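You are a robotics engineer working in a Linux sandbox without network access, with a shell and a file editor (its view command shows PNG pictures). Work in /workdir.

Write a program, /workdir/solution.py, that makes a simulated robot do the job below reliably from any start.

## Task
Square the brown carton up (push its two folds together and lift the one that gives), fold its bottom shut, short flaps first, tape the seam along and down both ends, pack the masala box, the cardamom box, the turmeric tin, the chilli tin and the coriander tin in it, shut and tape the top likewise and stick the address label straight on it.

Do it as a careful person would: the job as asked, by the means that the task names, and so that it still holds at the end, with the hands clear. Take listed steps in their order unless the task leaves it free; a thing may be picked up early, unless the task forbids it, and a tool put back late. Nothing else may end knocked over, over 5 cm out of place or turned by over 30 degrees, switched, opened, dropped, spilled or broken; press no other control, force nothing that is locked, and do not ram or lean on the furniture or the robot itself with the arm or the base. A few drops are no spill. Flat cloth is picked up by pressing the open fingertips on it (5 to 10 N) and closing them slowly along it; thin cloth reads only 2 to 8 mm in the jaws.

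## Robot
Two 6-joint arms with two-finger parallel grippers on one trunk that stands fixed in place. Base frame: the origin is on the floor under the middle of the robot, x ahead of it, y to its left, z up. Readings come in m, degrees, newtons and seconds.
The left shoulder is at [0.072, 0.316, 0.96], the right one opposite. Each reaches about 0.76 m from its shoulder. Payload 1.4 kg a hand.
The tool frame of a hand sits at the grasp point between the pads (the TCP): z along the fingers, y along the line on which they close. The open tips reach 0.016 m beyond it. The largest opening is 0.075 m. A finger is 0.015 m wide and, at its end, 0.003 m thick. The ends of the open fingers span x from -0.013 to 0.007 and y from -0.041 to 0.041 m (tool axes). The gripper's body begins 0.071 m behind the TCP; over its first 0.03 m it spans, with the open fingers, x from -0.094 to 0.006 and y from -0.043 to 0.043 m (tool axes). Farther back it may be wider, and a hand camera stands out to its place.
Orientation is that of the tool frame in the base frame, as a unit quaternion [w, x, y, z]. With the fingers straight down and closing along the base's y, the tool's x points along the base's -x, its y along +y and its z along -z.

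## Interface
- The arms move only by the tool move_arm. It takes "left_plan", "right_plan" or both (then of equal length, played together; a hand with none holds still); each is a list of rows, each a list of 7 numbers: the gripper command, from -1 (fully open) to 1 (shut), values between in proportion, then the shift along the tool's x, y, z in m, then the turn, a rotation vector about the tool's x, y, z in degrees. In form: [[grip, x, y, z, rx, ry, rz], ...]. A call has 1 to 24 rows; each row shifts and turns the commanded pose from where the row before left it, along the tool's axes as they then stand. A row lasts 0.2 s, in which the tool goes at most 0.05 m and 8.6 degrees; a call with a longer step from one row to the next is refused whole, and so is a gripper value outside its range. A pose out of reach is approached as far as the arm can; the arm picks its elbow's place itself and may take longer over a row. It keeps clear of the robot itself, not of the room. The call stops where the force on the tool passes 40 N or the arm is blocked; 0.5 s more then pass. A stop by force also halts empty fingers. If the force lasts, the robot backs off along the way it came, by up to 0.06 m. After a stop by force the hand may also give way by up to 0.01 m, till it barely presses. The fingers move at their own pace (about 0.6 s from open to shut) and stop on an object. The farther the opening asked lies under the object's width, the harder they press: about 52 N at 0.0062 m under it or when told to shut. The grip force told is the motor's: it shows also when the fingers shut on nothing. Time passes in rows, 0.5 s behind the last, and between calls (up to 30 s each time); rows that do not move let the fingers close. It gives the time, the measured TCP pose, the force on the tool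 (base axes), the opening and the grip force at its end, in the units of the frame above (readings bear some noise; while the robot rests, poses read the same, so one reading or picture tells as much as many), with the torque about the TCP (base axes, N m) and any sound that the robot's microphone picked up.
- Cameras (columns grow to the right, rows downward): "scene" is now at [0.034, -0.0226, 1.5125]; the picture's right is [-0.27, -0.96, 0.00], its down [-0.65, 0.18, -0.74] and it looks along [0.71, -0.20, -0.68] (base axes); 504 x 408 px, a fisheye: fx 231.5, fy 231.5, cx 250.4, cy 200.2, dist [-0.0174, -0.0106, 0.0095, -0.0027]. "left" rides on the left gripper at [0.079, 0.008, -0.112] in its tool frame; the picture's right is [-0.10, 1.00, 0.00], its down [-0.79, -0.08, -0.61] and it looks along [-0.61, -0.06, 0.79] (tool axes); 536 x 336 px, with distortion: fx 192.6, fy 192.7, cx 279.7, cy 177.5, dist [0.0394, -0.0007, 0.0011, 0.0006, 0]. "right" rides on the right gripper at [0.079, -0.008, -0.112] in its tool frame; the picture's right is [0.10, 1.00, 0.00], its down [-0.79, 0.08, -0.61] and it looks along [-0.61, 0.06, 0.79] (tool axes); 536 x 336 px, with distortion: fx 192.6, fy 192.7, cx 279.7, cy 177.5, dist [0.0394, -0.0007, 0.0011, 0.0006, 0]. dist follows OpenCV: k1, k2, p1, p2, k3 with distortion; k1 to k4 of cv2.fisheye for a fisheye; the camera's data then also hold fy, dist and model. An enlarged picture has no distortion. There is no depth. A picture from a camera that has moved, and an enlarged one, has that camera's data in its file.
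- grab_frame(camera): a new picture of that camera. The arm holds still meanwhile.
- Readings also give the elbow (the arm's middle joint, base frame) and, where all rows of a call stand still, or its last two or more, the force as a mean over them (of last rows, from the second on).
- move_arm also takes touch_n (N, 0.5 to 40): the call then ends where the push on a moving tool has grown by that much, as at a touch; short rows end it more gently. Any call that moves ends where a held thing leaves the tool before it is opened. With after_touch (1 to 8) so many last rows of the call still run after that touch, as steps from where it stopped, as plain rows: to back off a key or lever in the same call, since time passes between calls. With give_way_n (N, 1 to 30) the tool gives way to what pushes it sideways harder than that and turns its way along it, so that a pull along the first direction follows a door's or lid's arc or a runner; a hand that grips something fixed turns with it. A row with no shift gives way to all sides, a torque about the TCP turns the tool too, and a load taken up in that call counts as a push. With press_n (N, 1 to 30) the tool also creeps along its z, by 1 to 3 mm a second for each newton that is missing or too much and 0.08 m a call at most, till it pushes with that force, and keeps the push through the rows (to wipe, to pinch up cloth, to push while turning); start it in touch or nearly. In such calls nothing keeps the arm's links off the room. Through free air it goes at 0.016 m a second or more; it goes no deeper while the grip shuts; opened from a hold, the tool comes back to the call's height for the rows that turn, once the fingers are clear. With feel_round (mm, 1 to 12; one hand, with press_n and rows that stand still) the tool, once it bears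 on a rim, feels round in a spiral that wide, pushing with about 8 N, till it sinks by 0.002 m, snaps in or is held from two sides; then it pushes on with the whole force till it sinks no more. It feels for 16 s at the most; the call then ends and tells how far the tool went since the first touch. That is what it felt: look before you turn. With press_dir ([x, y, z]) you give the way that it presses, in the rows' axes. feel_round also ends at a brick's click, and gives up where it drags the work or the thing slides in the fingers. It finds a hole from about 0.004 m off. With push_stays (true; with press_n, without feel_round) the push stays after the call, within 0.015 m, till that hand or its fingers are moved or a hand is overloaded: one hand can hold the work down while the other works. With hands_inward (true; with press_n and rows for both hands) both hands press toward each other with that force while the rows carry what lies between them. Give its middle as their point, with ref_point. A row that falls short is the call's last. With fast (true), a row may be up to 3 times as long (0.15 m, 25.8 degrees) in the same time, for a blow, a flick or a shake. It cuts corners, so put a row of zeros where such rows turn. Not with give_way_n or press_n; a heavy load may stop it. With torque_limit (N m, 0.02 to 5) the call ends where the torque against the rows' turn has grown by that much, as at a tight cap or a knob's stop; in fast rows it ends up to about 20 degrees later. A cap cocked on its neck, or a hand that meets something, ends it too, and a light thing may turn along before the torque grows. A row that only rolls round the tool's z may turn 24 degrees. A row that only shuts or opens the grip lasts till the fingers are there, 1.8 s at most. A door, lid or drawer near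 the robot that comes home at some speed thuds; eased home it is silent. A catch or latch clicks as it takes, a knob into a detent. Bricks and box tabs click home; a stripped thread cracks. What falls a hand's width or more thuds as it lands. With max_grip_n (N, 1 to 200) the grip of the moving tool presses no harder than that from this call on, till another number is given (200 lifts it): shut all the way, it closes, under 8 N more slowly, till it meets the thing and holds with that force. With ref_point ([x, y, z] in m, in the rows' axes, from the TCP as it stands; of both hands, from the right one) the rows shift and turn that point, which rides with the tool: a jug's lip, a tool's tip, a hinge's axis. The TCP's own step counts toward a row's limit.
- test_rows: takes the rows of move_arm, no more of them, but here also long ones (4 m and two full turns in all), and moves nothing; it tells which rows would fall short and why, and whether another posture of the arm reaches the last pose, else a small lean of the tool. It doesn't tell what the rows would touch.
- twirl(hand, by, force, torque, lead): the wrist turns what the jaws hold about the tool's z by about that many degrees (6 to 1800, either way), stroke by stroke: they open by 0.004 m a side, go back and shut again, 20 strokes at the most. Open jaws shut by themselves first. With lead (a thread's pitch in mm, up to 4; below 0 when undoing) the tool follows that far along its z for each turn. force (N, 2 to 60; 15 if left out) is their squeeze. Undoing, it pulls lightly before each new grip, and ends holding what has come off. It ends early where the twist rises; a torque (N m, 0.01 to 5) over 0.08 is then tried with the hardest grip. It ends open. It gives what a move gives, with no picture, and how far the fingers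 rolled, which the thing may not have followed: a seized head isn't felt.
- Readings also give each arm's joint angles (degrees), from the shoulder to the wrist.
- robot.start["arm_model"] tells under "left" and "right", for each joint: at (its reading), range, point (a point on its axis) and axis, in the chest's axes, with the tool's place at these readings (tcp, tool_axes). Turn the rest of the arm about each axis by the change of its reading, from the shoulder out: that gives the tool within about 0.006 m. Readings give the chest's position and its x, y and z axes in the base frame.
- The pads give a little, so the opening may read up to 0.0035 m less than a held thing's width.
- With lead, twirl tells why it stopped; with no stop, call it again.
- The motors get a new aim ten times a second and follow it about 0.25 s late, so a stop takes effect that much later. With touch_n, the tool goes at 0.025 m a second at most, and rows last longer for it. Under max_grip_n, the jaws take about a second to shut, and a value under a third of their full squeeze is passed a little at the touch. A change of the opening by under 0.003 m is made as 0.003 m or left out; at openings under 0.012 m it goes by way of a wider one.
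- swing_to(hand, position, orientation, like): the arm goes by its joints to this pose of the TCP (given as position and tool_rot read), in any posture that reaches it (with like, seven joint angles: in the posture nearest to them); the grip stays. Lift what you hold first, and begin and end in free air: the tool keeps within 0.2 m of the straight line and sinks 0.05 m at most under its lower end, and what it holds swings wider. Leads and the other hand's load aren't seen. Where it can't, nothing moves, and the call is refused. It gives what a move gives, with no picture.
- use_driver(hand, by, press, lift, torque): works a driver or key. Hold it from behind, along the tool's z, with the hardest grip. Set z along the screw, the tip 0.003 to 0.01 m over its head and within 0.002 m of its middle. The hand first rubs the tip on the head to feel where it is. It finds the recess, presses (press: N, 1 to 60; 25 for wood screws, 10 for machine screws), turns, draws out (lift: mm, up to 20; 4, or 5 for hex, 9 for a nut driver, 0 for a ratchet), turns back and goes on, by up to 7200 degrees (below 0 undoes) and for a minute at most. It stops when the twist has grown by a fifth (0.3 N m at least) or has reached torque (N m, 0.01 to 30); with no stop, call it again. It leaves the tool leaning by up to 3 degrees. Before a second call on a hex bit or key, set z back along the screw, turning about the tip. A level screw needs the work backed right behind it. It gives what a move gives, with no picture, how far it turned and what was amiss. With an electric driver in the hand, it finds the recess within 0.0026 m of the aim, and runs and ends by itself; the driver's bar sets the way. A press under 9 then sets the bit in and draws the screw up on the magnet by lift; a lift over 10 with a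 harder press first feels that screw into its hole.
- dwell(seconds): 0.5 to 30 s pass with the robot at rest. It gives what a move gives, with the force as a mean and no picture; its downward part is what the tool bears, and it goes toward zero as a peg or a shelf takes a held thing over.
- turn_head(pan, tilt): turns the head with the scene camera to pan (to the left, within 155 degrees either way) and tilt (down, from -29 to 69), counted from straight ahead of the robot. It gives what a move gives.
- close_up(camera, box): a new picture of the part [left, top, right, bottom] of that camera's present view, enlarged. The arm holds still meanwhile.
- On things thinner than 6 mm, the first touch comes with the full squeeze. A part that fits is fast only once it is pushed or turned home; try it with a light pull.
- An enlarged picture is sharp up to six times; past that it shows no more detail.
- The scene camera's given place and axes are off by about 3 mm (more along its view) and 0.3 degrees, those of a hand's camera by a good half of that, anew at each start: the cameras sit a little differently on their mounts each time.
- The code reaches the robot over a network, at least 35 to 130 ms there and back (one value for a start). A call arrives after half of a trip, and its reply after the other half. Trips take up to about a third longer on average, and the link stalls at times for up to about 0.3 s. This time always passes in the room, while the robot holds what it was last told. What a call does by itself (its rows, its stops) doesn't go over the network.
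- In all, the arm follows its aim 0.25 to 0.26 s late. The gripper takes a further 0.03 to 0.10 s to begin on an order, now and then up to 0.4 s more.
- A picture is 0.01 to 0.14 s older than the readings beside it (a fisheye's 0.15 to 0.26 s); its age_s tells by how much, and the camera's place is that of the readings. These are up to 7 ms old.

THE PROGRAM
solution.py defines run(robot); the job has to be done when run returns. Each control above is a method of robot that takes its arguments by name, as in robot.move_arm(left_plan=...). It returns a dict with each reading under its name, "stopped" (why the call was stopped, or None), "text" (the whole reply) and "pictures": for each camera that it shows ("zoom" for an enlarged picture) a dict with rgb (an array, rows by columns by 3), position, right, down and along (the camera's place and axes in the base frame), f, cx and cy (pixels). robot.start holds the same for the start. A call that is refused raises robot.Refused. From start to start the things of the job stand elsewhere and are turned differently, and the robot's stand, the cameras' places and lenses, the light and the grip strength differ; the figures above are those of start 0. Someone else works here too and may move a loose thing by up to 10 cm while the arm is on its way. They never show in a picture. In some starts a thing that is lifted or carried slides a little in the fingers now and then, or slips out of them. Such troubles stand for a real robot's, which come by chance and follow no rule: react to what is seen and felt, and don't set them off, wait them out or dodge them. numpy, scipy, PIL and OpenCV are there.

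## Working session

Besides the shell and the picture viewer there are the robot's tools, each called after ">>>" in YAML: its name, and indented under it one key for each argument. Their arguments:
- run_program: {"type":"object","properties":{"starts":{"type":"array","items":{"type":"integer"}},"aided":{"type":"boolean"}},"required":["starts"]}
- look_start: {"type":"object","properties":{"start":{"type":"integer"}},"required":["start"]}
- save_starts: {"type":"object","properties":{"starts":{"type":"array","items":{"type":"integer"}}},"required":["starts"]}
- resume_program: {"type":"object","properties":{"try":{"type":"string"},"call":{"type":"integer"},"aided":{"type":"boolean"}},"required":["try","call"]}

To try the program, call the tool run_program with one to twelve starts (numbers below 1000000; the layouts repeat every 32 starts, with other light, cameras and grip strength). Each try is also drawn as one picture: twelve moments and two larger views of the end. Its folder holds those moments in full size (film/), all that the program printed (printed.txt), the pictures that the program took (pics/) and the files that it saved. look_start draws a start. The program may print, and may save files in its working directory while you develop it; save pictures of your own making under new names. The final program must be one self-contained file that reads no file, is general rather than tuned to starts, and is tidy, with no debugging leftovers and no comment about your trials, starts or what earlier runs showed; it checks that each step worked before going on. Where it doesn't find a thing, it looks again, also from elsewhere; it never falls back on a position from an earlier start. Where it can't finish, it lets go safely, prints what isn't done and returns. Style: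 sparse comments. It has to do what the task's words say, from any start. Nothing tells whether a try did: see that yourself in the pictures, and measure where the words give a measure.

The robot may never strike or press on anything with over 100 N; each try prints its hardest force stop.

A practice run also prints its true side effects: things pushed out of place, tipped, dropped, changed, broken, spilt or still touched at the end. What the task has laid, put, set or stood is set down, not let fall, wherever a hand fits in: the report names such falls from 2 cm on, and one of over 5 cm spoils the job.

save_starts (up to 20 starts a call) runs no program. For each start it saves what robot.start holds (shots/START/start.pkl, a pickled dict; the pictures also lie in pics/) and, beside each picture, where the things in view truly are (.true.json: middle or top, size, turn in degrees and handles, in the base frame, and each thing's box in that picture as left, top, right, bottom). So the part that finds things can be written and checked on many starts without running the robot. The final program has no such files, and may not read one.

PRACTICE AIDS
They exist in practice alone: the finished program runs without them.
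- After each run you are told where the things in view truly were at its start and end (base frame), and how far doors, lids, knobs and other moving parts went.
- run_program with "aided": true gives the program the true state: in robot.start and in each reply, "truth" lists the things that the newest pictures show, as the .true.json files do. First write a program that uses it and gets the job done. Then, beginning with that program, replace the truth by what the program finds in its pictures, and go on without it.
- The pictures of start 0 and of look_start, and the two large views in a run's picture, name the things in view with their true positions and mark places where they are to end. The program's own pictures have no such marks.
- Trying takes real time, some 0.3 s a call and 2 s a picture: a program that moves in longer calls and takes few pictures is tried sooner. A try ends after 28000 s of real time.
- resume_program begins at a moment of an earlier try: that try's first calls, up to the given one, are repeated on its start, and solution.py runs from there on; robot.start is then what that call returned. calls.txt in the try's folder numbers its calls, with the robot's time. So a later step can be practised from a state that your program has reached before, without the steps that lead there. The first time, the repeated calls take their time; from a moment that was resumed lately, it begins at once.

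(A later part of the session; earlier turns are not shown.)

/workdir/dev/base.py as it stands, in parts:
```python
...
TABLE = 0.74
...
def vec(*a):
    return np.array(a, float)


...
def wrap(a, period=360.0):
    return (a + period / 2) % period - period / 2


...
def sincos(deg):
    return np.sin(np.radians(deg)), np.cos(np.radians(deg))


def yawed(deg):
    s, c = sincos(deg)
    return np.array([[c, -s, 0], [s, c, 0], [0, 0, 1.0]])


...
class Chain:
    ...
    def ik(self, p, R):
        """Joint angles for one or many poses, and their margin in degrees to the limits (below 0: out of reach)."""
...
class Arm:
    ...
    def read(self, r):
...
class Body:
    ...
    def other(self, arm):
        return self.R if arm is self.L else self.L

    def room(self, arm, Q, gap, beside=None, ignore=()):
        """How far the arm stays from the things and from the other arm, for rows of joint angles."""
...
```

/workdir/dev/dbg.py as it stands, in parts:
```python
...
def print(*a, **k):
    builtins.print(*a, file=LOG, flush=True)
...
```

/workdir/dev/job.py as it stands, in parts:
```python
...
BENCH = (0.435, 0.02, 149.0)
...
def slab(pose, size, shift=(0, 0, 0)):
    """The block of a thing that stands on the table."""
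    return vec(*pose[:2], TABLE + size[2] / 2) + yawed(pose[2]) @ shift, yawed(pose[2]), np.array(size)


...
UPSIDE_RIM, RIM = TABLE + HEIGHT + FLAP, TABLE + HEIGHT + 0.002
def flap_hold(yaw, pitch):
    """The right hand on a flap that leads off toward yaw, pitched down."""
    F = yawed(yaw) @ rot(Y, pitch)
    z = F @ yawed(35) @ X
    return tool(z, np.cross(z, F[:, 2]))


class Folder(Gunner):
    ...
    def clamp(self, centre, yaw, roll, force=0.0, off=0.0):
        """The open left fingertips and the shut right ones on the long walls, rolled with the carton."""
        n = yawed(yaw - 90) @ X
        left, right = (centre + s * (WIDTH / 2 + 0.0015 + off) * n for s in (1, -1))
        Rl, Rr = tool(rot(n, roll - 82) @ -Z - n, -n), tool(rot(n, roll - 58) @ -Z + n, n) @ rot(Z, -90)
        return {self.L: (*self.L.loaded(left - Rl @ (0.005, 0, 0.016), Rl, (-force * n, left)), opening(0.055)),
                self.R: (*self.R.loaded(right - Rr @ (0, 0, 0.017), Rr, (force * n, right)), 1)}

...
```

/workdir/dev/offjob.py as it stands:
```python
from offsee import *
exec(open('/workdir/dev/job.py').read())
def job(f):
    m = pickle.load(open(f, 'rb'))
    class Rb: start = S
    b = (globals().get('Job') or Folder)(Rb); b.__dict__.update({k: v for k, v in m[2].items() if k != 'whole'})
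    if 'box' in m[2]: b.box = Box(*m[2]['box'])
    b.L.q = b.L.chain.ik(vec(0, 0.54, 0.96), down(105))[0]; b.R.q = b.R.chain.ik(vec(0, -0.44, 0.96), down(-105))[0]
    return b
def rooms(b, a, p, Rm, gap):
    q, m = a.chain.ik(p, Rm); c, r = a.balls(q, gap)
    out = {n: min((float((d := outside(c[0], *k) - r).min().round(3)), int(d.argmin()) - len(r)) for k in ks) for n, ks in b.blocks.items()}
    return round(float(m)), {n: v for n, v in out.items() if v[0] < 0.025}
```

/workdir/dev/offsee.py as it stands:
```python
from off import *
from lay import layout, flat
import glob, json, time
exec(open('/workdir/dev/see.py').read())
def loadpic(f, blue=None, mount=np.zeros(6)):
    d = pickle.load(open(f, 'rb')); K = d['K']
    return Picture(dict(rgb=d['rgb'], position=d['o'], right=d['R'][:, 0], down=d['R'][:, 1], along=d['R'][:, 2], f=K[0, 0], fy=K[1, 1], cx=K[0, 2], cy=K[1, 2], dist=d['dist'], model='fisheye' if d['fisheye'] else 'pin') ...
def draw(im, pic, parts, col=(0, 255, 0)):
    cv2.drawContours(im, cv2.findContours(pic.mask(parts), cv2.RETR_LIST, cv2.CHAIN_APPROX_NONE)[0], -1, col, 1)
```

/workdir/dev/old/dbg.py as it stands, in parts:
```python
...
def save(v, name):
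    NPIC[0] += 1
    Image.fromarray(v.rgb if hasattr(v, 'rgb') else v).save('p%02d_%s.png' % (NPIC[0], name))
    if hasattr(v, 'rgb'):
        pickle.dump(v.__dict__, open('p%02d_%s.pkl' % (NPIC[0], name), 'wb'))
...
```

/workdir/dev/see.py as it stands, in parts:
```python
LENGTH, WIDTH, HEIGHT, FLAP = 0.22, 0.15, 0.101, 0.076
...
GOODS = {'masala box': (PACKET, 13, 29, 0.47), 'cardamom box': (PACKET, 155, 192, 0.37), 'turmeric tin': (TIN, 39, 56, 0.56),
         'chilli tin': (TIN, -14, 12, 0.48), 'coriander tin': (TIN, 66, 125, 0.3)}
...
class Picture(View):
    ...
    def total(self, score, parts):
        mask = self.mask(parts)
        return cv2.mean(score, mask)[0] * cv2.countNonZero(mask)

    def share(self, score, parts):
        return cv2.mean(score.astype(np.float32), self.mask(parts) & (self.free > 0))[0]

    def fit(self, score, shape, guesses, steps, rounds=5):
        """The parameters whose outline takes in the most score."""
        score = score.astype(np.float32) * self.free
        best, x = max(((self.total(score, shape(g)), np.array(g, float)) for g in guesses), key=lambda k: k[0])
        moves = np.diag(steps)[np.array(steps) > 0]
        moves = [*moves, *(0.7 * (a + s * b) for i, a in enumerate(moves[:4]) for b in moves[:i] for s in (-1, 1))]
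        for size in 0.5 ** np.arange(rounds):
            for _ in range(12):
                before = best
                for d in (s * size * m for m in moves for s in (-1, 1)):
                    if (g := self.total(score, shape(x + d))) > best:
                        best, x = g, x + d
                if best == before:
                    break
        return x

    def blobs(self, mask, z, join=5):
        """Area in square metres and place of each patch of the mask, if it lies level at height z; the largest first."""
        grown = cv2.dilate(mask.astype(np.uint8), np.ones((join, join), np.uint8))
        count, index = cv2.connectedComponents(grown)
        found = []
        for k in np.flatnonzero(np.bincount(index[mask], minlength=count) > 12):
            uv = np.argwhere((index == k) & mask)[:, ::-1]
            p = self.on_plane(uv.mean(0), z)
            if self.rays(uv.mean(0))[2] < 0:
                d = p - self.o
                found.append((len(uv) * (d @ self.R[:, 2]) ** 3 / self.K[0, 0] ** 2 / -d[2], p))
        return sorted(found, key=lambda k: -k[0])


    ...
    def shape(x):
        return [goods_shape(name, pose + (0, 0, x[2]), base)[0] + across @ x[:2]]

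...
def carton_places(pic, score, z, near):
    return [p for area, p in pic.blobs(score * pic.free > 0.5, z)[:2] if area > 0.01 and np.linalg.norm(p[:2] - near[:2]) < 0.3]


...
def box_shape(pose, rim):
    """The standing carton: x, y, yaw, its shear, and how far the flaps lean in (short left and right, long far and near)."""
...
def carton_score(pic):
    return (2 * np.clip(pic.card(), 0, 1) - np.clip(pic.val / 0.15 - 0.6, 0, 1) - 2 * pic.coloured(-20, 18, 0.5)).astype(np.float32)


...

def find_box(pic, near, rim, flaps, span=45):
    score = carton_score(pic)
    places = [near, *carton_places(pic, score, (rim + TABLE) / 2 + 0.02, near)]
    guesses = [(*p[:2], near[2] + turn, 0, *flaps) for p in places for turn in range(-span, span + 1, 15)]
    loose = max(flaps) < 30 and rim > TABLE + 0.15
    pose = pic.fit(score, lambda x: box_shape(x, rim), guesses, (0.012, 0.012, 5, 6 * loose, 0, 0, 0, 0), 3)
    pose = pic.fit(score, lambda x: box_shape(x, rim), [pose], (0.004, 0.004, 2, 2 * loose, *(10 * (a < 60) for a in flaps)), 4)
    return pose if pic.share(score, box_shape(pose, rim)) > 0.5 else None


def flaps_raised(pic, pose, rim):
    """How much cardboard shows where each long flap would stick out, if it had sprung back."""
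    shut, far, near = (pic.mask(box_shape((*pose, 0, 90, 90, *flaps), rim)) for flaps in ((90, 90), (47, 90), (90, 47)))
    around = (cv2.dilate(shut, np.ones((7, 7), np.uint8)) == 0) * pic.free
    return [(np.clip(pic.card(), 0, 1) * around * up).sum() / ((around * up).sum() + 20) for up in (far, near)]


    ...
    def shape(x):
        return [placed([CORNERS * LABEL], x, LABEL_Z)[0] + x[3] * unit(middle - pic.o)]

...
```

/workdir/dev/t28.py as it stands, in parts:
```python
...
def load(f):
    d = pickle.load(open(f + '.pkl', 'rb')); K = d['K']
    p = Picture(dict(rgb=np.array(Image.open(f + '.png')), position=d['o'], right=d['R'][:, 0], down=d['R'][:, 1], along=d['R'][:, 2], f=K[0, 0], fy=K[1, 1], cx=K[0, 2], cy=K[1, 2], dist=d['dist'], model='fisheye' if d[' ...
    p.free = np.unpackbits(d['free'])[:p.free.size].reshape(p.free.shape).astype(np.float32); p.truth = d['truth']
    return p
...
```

```bash
cd /workdir; grep -h "TIGHT" runs/08[4-8]*/log.txt | awk '{print $NF, $3, $(NF-3), $(NF-2), $(NF-1)}' | sort | uniq -c | head -40; cd dev; cat > t45.py <<'E'
from offjob import *
b = job(glob.glob('/workdir/runs/088_start65/mark_108*')[0])
for tube in ([0.391, 0.065, 3.6, 85], [0.36, 0.0, -4, 85], [0.41, 0.15, 0, 85], [0.385, 0.0, 5, 80], [0.37, 0.15, 5, 85]):
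    b.tube = vec(*tube); s, c = sincos(tube[3])
    b.blocks['carton'] = [slab(b.tube, (0.253, LENGTH + WIDTH * abs(c), WIDTH * s + 0.005), (0, 0.075 - 0.075 * c, 0))]
    edge = vec(*b.tube[:2], TABLE + 0.002) + yawed(b.tube[2]) @ vec(-HEIGHT / 2 - FLAP, 0.085 - WIDTH * c, WIDTH * s)
    hold = flap_hold(tube[2], 22); g = edge + 0.014 * yawed(tube[2]) @ X
    print(tube)
    for name, p in (('old', g - 0.055 * hold[:, 2]), ('z75', g - 0.075 * hold[:, 2]), ('x60', g - 0.06 * yawed(tube[2]) @ X + 0.01 * Z), ('x70', g - 0.07 * yawed(tube[2]) @ X + 0.01 * Z), ('g', g + 0.008 * Z)):
        print('  ', name, rooms(b, b.R, p, hold, 0.05), b.room(b.R, b.R.chain.ik(p, hold)[0], 0.05, ignore=('carton',)).round(3))
E
python3 t45.py
```

```text
      1 sight_roller right 0.019 -0.056 -0.056]
      1 sight_roller right 0.026 -0.028 -0.028]
      1 sight_roller right 0.032 -0.014 -0.014]
      1 sight_roller right 0.032 -0.022 -0.021]
      1 sight_roller right 0.032 -0.024 -0.021]
      1 sight_roller right 0.032 -0.045 -0.028]
      1 sight_roller right 0.032 -0.056 -0.056]
      1 sight_roller right [-0.013 -0.014 -0.014]
      1 take_flap right 0.031 -0.005 -0.005]
      1 take_flap right 0.031 -0.008 -0.008]
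      1 take_flap right 0.032 -0.007 -0.007]
      1 take_flap right 0.032 -0.008 -0.008]
[0.391, 0.065, 3.6, 85]
   old (38, {'trunk': (-0.004, -64), 'carton': (0.024, -110)}) [-0.004]
   z75 (35, {'trunk': (-0.003, -70)}) [-0.003]
   x60 (43, {'trunk': (-0.016, -68)}) [-0.016]
   x70 (42, {'trunk': (-0.018, -70)}) [-0.018]
   g (43, {'trunk': (0.006, -46), 'carton': (-0.018, -110)}) [0.006]
[0.36, 0.0, -4, 85]
   old (33, {'trunk': (-0.018, -18), 'carton': (0.024, -110)}) [-0.018]
   z75 (31, {'trunk': (-0.036, -18)}) [-0.036]
   x60 (32, {'trunk': (-0.036, -18)}) [-0.036]
   x70 (31, {'trunk': (-0.043, -17)}) [-0.043]
   g (39, {'trunk': (-0.005, -58), 'carton': (-0.018, -110)}) [-0.005]
[0.41, 0.15, 0, 85]
   old (41, {'trunk': (0.003, -58), 'carton': (0.024, -110)}) [0.003]
   z75 (42, {'trunk': (0.003, -64)}) [0.003]
   x60 (36, {'trunk': (-0.009, -62)}) [-0.009]
   x70 (36, {'trunk': (-0.012, -66)}) [-0.012]
   g (35, {'trunk': (0.017, -51), 'carton': (-0.018, -110)}) [0.017]
[0.385, 0.0, 5, 80]
   old (17, {'trunk': (-0.008, -66), 'carton': (0.024, -110)}) [-0.008]
   z75 (15, {'trunk': (-0.007, -70)}) [-0.007]
   x60 (24, {'trunk': (-0.018, -70)}) [-0.018]
   x70 (24, {'trunk': (-0.02, -70)}) [-0.02]
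   g (26, {'trunk': (-0.001, -56), 'carton': (-0.018, -110)}) [-0.001]
[0.37, 0.15, 5, 85]
   old (44, {'trunk': (-0.012, -70), 'carton': (0.024, -110)}) [-0.012]
   z75 (42, {'trunk': (-0.009, -16)}) [-0.009]
   x60 (40, {'trunk': (-0.018, -70)}) [-0.018]
   x70 (40, {'trunk': (-0.018, -70)}) [-0.018]
   g (40, {'trunk': (-0.007, -58), 'carton': (-0.018, -110)}) [-0.007]
```

```bash
cd /workdir/dev; cat > t45.py <<'E'
from offjob import *
b = job(glob.glob('/workdir/runs/088_start65/mark_108*')[0])
for tube in ([0.391, 0.065, 3.6, 85], [0.36, 0.0, -4, 85], [0.41, 0.15, 0, 85], [0.385, 0.0, 5, 80], [0.37, 0.15, 5, 85], [0.41, 0.0, 0, 85]):
    b.tube = vec(*tube); s, c = sincos(tube[3])
    b.blocks['carton'] = [slab(b.tube, (0.253, LENGTH + WIDTH * abs(c), WIDTH * s + 0.005), (0, 0.075 - 0.075 * c, 0))]
    edge = vec(*b.tube[:2], TABLE + 0.002) + yawed(b.tube[2]) @ vec(-HEIGHT / 2 - FLAP, 0.085 - WIDTH * c, WIDTH * s)
    g = edge + 0.014 * yawed(tube[2]) @ X
    out = []
    for pitch in (22, 28, 34, 40, 46):
        hold = flap_hold(tube[2], pitch)
        ps = np.array([g + 0.008 * Z - k * hold[:, 2] for k in (0.05, 0.03, 0.015, 0)])
        q, m = b.R.chain.ik(ps, np.tile(hold, (4, 1, 1)))
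        out.append((pitch, round(m.min()), round(1000 * b.room(b.R, q, 0.05, ignore=('carton',)).min()), round(1000 * b.room(b.R, q[:1], 0.05, ignore=('trunk',))[0])))
    print(tube, out)
E
python3 t45.py; grep -h "seen tube" /workdir/runs/0[78]*/log.txt | grep ",8[0-9] \|,9[0-9] " | awk '{print $3, $4}' | sort -u | tr '\n' ' '
```

```text
[0.391, 0.065, 3.6, 85] [(22, 39, 2, 20), (28, 41, 12, 21), (34, 44, 22, 22), (40, 47, 31, 23), (46, 45, 32, 24)]
[0.36, 0.0, -4, 85] [(22, 33, -14, 20), (28, 36, -4, 21), (34, 38, 8, 22), (40, 41, 17, 23), (46, 44, 24, 24)]
[0.41, 0.15, 0, 85] [(22, 35, 11, 20), (28, 34, 24, 21), (34, 33, 32, 22), (40, 31, 32, 23), (46, 30, 32, 24)]
[0.385, 0.0, 5, 80] [(22, 18, -2, 20), (28, 21, 7, 21), (34, 25, 17, 22), (40, 28, 26, 23), (46, 32, 32, 24)]
[0.37, 0.15, 5, 85] [(22, 40, -7, 20), (28, 39, 2, 21), (34, 37, 10, 22), (40, 36, 18, 23), (46, 34, 25, 24)]
[0.41, 0.0, 0, 85] [(22, 28, 11, 20), (28, 31, 24, 21), (34, 34, 32, 22), (40, 37, 32, 23), (46, 41, 32, 24)]
388,49 1,91 388,64 2,85 389,87 2,31 389,88 2,31 390,147 -2,85 390,148 -2,85 391,62 4,85 391,65 3,85 391,65 4,85 393,149 -1,85 402,0 -3,92 
```

```bash
cd /workdir/dev; cp job.py old/job_c9.py; cp see.py old/see_c9.py; cp base.py old/base_c9.py; python3 - <<'E'
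s=open('see.py').read()
old=s[s.index("    def fit(self, score"):s.index("    def blobs(")]
new='''    def fit(self, score, shape, guesses, steps, rounds=5, keep=1):
        """The parameters whose outline takes in the most score, sought from the best few guesses."""
        score = score.astype(np.float32) * self.free
        moves = np.diag(steps)[np.array(steps) > 0]
        moves = [*moves, *(0.7 * (a + s * b) for i, a in enumerate(moves[:4]) for b in moves[:i] for s in (-1, 1))]

        def climb(best, x, size):
            for _ in range(12):
                before = best
                for d in (s * size * m for m in moves for s in (-1, 1)):
                    if (g := self.total(score, shape(x + d))) > best:
                        best, x = g, x + d
                if best == before:
                    break
            return best, x

        found = [(self.total(score, shape(g)), np.array(g, float)) for g in guesses]
        for k in range(rounds):
            found = [climb(*f, 0.5 ** k) for f in sorted(found, key=lambda f: -f[0])[:1 if k else keep]]
        return found[0][1]

'''
s=s.replace(old,new)
old=s[s.index("def find_box("):s.index("def flaps_raised")]
new='''def find_box(pic, near, rim, flaps, span=45):
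    score = carton_score(pic)
    loose = max(flaps) < 35 and rim > TABLE + 0.15
    places = [near, *carton_places(pic, score, (rim + TABLE) / 2 + 0.02, near)]
    guesses = [(*p[:2], near[2] + turn, shear, *flaps) for p in places for turn in range(-span, span + 1, 15) for shear in (0, -30, 30)[:1 + 2 * loose]]
    pose = pic.fit(score, lambda x: box_shape(x, rim), guesses, (0.012, 0.012, 5, 6 * loose, 0, 0, 0, 0), 3, 1 + span // 15)
    pose = pic.fit(score, lambda x: box_shape(x, rim), [pose], (0.004, 0.004, 2, 2 * loose, *(10 * (a < 60) for a in flaps)), 4)
    pose[2] = near[2] + wrap(pose[2] - near[2], 180)
    return pose if pic.share(score, box_shape(pose, rim)) > 0.5 else None


'''
s=s.replace(old,new)
open('see.py','w').write(s)
E
cat > t46.py <<'E'
from t28 import *
ims = []
for f in sorted(glob.glob('/workdir/runs/088_start65/p0[12]*_see_box.png')) + glob.glob('/workdir/runs/089_start65/p*_stands.png'):
    pic = load(f[:-4])
    t0 = time.time(); pose = find_box(pic, vec(*BENCH), UPSIDE_RIM, (0, 0, 0, 0), 90)
    tr = {t['name']: t for t in pic.truth or []}; c = tr.get('brown carton', {}); w = tr.get('brown carton left wall', tr.get('brown carton right wall', {}))
    print(f[-22:], None if pose is None else pose.round(2), pose is not None and round(pic.share(carton_score(pic), box_shape(pose, UPSIDE_RIM)), 2), c.get('centre'), c.get('yaw'), c.get('tilt'), w.get('now'), round(time.time() - t0, 1))
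    im = (pic.rgb * (0.5 + 0.5 * pic.free[..., None])).astype(np.uint8)
    if pose is not None: draw(im, pic, box_shape(pose, UPSIDE_RIM))
    ims.append(cv2.resize(im, (380, 380)))
ims += [ims[0] * 0] * (-len(ims) % 5)
Image.fromarray(np.vstack([np.hstack(ims[i:i + 5]) for i in range(0, len(ims), 5)])).save('/tmp/a.png')
E
cat offsee.py | head -20; python3 t46.py
```

```text
from off import *
from lay import layout, flat
import glob, json, time
exec(open('/workdir/dev/see.py').read())
def loadpic(f, blue=None, mount=np.zeros(6)):
    d = pickle.load(open(f, 'rb')); K = d['K']
    return Picture(dict(rgb=d['rgb'], position=d['o'], right=d['R'][:, 0], down=d['R'][:, 1], along=d['R'][:, 2], f=K[0, 0], fy=K[1, 1], cx=K[0, 2], cy=K[1, 2], dist=d['dist'], model='fisheye' if d['fisheye'] else 'pin'), blue, mount)
def draw(im, pic, parts, col=(0, 255, 0)):
    cv2.drawContours(im, cv2.findContours(pic.mask(parts), cv2.RETR_LIST, cv2.CHAIN_APPROX_NONE)[0], -1, col, 1)
art65/p017_see_box.png [  0.47  -0.19 216.35   3.6   20.    17.5   17.5  -38.75] 0.93 [0.536, -0.147, 0.941] 151.0 128 None 0.8
art65/p018_see_box.png [  0.54  -0.17 120.2    7.92 -11.25   0.    -7.5   40.  ] 0.98 [0.627, -0.14, 0.866] 119.0 91 None 0.9
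art65/p019_see_box.png [  0.54  -0.17 119.5    8.75  20.     2.5  -10.    32.5 ] 0.98 [0.627, -0.14, 0.866] 119.0 91 None 0.8
art65/p020_see_box.png [  0.54  -0.17 119.5    9.6  -11.25   3.75 -10.    43.75] 0.98 [0.627, -0.14, 0.866] 119.0 91 None 0.9
art65/p021_see_box.png [  0.54  -0.17 119.68   9.28 -11.25   3.75 -10.    60.  ] 0.98 [0.627, -0.14, 0.866] 119.0 91 None 0.8
art65/p022_see_box.png [  0.44   0.02 161.35  11.72  -5.    -1.25   0.     0.  ] 0.89 [0.476, 0.088, 0.866] 161.0 92 None 0.6
art65/p023_see_box.png [  0.35   0.18 163.05  32.63  15.     5.   -17.5    0.  ] 0.93 [0.414, 0.237, 0.866] 163.0 92 56.7 0.7
art65/p024_see_box.png [  0.34   0.19 164.9   33.85  16.25   5.   -17.5    0.  ] 0.93 [0.408, 0.249, 0.866] 165.0 92 55.4 0.8
art65/p025_see_box.png [  0.34   0.21 168.28  32.57  15.     6.25  -7.5    0.  ] 0.94 [0.404, 0.261, 0.866] 168.0 92 54.3 0.7
art65/p026_see_box.png [  0.37   0.23 169.23  28.65  10.     5.     2.5    0.  ] 0.91 [0.425, 0.291, 0.866] 168.0 92 60.8 0.7
art65/p027_see_box.png [  0.43  -0.03 173.95  25.4   -6.25   8.75 -11.25  -1.25] 0.88 [0.472, 0.031, 0.866] 173.0 92 None 0.8
art65/p028_see_box.png [  0.39   0.01 150.8   34.5    1.25   8.75 -11.25   0.  ] 0.94 [0.463, 0.047, 0.866] 150.0 92 None 0.8
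art65/p029_see_box.png [  0.43   0.02  91.67  28.47  -1.25  13.75 -25.    17.5 ] 0.98 [0.511, -0.02, 0.866] 94.0 92 None 0.9
tart65/p005_stands.png [  0.51  -0.05 152.95  22.95  -2.5    2.5   -2.5    1.25] 0.98 [0.563, -0.002, 0.866] 153.0 90 None 0.7
```

View /tmp/a.png

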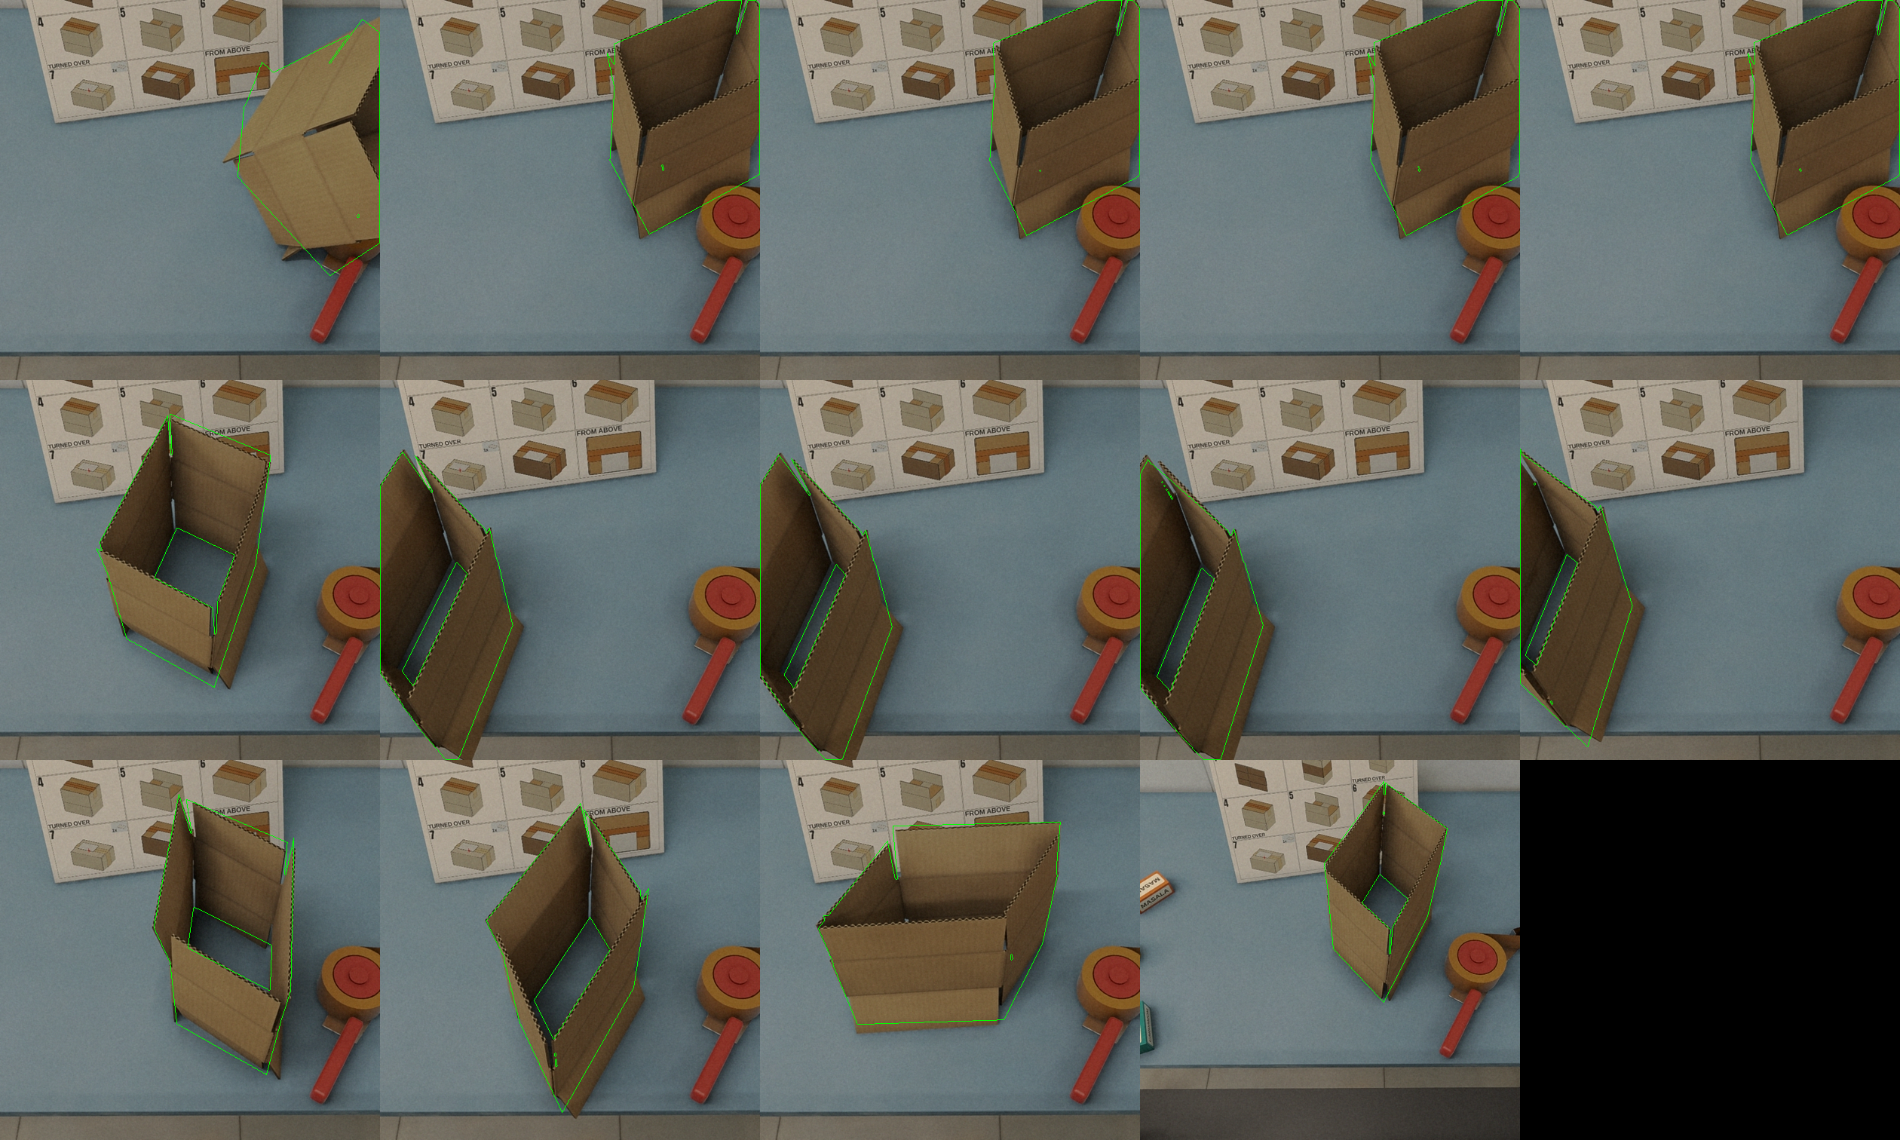

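```bash
cd /workdir/dev; cat > t47.py <<'E'
from offjob import *
b = job(glob.glob('/workdir/runs/088_start66/mark_290*')[0]); b.blocks.pop('gun')
for z in (0.868, 0.81):
  for roll in (0, 15, 40, 65, 90):
    print('z', z, 'roll', roll)
    for x, y in ((0.435, 0.02), (0.35, 0.02), (0.53, 0.02), (0.435, -0.08), (0.435, 0.13)):
        out = []
        for yaw in range(100, 225, 10):
            m = []
            for off in (0, 0.04):
                h = b.clamp(vec(x, y, z), yaw, roll, 0, off)
                for a, (p, R, g) in h.items():
                    q, mg = a.chain.ik(p, R); m.append(min(mg, 1000 * b.room(a, q, 0.05, beside=b.other(a).chain.ik(*h[b.other(a)][:2])[0], ignore=('carton', *GOODS))[0]))
            out.append(min(m))
        print('   ', (x, y), ' '.join('%3d' % max(k, -9) for k in out))
E
python3 t47.py 2>&1 | head -70
```

```text
z 0.868 roll 0
    (0.435, 0.02)  -9  -9  -9  -8   5  12  14   2  -8  -9  -9  -9  -9
    (0.35, 0.02)  -9  -9  -9  -9  -9  -9  -9  -9  -9  -9  -9  -9  -9
    (0.53, 0.02)  -9  -9  -9  -9   2  12  21  20  10   0  -8  -9  -9
    (0.435, -0.08)  -9  -9  -6   5   2   4  10   3  -6  -9  -9  -9  -9
    (0.435, 0.13)  -9  -9  -9  -9  -9   3   6  13  -2  -9  -9  -9  -9
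z 0.868 roll 15
    (0.435, 0.02)  -9  -9  -9  -6  14  17  23  30  16   4  -8  -9  -9
    (0.35, 0.02)  -9  -9  -9  -9  -9  -9  -9  12  -2  -9  -9  -9  -9
    (0.53, 0.02)  -9  -9  -9  -6  -6  17  24  31  24  19  12  -3  -6
    (0.435, -0.08)  -9  -9  -6   6   9  13  20  22  15   6   1   1  -9
    (0.435, 0.13)  -9  -9  -9  -9  -9  14  14  18  24  14  -1  -9  -9
z 0.868 roll 40
    (0.435, 0.02)  -9  -9  -9  -9   8  25  32  32  20   9   0  -9  -9
    (0.35, 0.02)  -9  -9  -9  15  14  16  22  28  16   4  -5  -9  -9
    (0.53, 0.02)  -9  -9  -9  -9  -6  -6  19  32  22  10  -6  -6  -9
    (0.435, -0.08)  -9  -9  -6  -6  11  27  29  18   8  -1  -9  -9  -9
    (0.435, 0.13)  -9  -9  -9  -9  -9  15  29  30  32  27  17  -6  -6
z 0.868 roll 65
    (0.435, 0.02)  -9  -9  -9  -9  -9   9  25  32  19   5  -9  -9  -9
    (0.35, 0.02)  -9  -9  -9  -9  12  25  32  31  16   1  -9  -9  -9
    (0.53, 0.02)  -9  -9  -9  -9  -9  -7  -6  15  -6  -6  -9  -9  -9
    (0.435, -0.08)  -9  -9  -9  -9  -6  10  26  15   2  -9  -9  -9  -9
    (0.435, 0.13)  -9  -9  -9  -9  -9  -9  12  30  21   5  -6  -9  -9
z 0.868 roll 90
    (0.435, 0.02)  -9  -9  -9  -9  -9  -9  -4  17  -4  -9  -9  -9  -9
    (0.35, 0.02)  -9  -9  -9  -9  -9   1  16  30  17   0  -9  -9  -9
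    (0.53, 0.02)  -9  -9  -9  -9  -9  -9  -9  -9  -9  -9  -9  -9  -9
    (0.435, -0.08)  -9  -9  -9  -9  -9  -9   3   4  -9  -9  -9  -9  -9
    (0.435, 0.13)  -9  -9  -9  -9  -9  -9  -9   1  -6  -9  -9  -9  -9
z 0.81 roll 0
    (0.435, 0.02)  -9  -9  -9  -6   5  12   6  -6  -9  -9  -9  -9  -9
    (0.35, 0.02)  -9  -9  -9  -9  -9  -7  -9  -9  -9  -9  -9  -9  -9
    (0.53, 0.02)  -9  -9  -9  -7  -3  12  17  13   2  -8  -9  -9  -9
    (0.435, -0.08)  -9  -9  -6   0   0   0   6  -4  -9  -9  -9  -9  -9
    (0.435, 0.13)  -9  -9  -9  -9  -9   3   6   3  -9  -9  -9  -9  -9
z 0.81 roll 15
    (0.435, 0.02)  -9  -9  -9  -6  14  17  18  18   3  -9  -9  -9  -9
    (0.35, 0.02)  -9  -9  -9  -9  -9  -9   4  -1  -9  -9  -9  -9  -9
    (0.53, 0.02)  -9  -9  -9  -6  -6  16  18  18  18  11   0  -7  -9
    (0.435, -0.08)  -9  -9  -6   4   4   9  17  16   3  -7  -9  -9  -9
    (0.435, 0.13)  -9  -9  -9  -9  -9  14  14  18  18  -1  -9  -9  -9
z 0.81 roll 40
    (0.435, 0.02)  -9  -9  -9  -6   9  24  24  24  20   9   0  -9  -9
    (0.35, 0.02)  -9  -9  -9  -9  -9  -9   0  24  16   5  -9  -9  -9
    (0.53, 0.02)  -9  -9  -9  -6  -6  -6  19  24  22  11  -6  -6  -9
    (0.435, -0.08)  -9  -9  -6  -6  12  24  24  18   8  -1  -9  -9  -9
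    (0.435, 0.13)  -9  -9  -9  -9  -9  17  24  24  24  24  17  -1  -9
z 0.81 roll 65
    (0.435, 0.02)  -9  -9  -9  -9  -8  12  26  32  19   5  -8  -9  -9
    (0.35, 0.02)  -9  -9  -9   0  10  20  32  31  16   1  -9  -9  -9
    (0.53, 0.02)  -9  -9  -9  -9  -8  -6  -6  18  -6  -6  -8  -9  -9
    (0.435, -0.08)  -9  -9  -9  -6  -6  12  10  15   2  -9  -9  -9  -9
    (0.435, 0.13)  -9  -9  -9  -9  -9  -2  20  31  23   9  -6  -6  -9
z 0.81 roll 90
    (0.435, 0.02)  -9  -9  -9  -9  -9  -9   4  23   3  -9  -9  -9  -9
    (0.35, 0.02)  -9  -9  -9  -9  -9  10  25  31  17   1  -9  -9  -9
    (0.53, 0.02)  -9  -9  -9  -9  -9  -9  -9  -6  -9  -9  -9  -9  -9
    (0.435, -0.08)  -9  -9  -9  -9  -9  -9  -9  -2  -9  -9  -9  -9  -9
    (0.435, 0.13)  -9  -9  -9  -9  -9  -9  -9   9  -5  -9  -9  -9  -9
```

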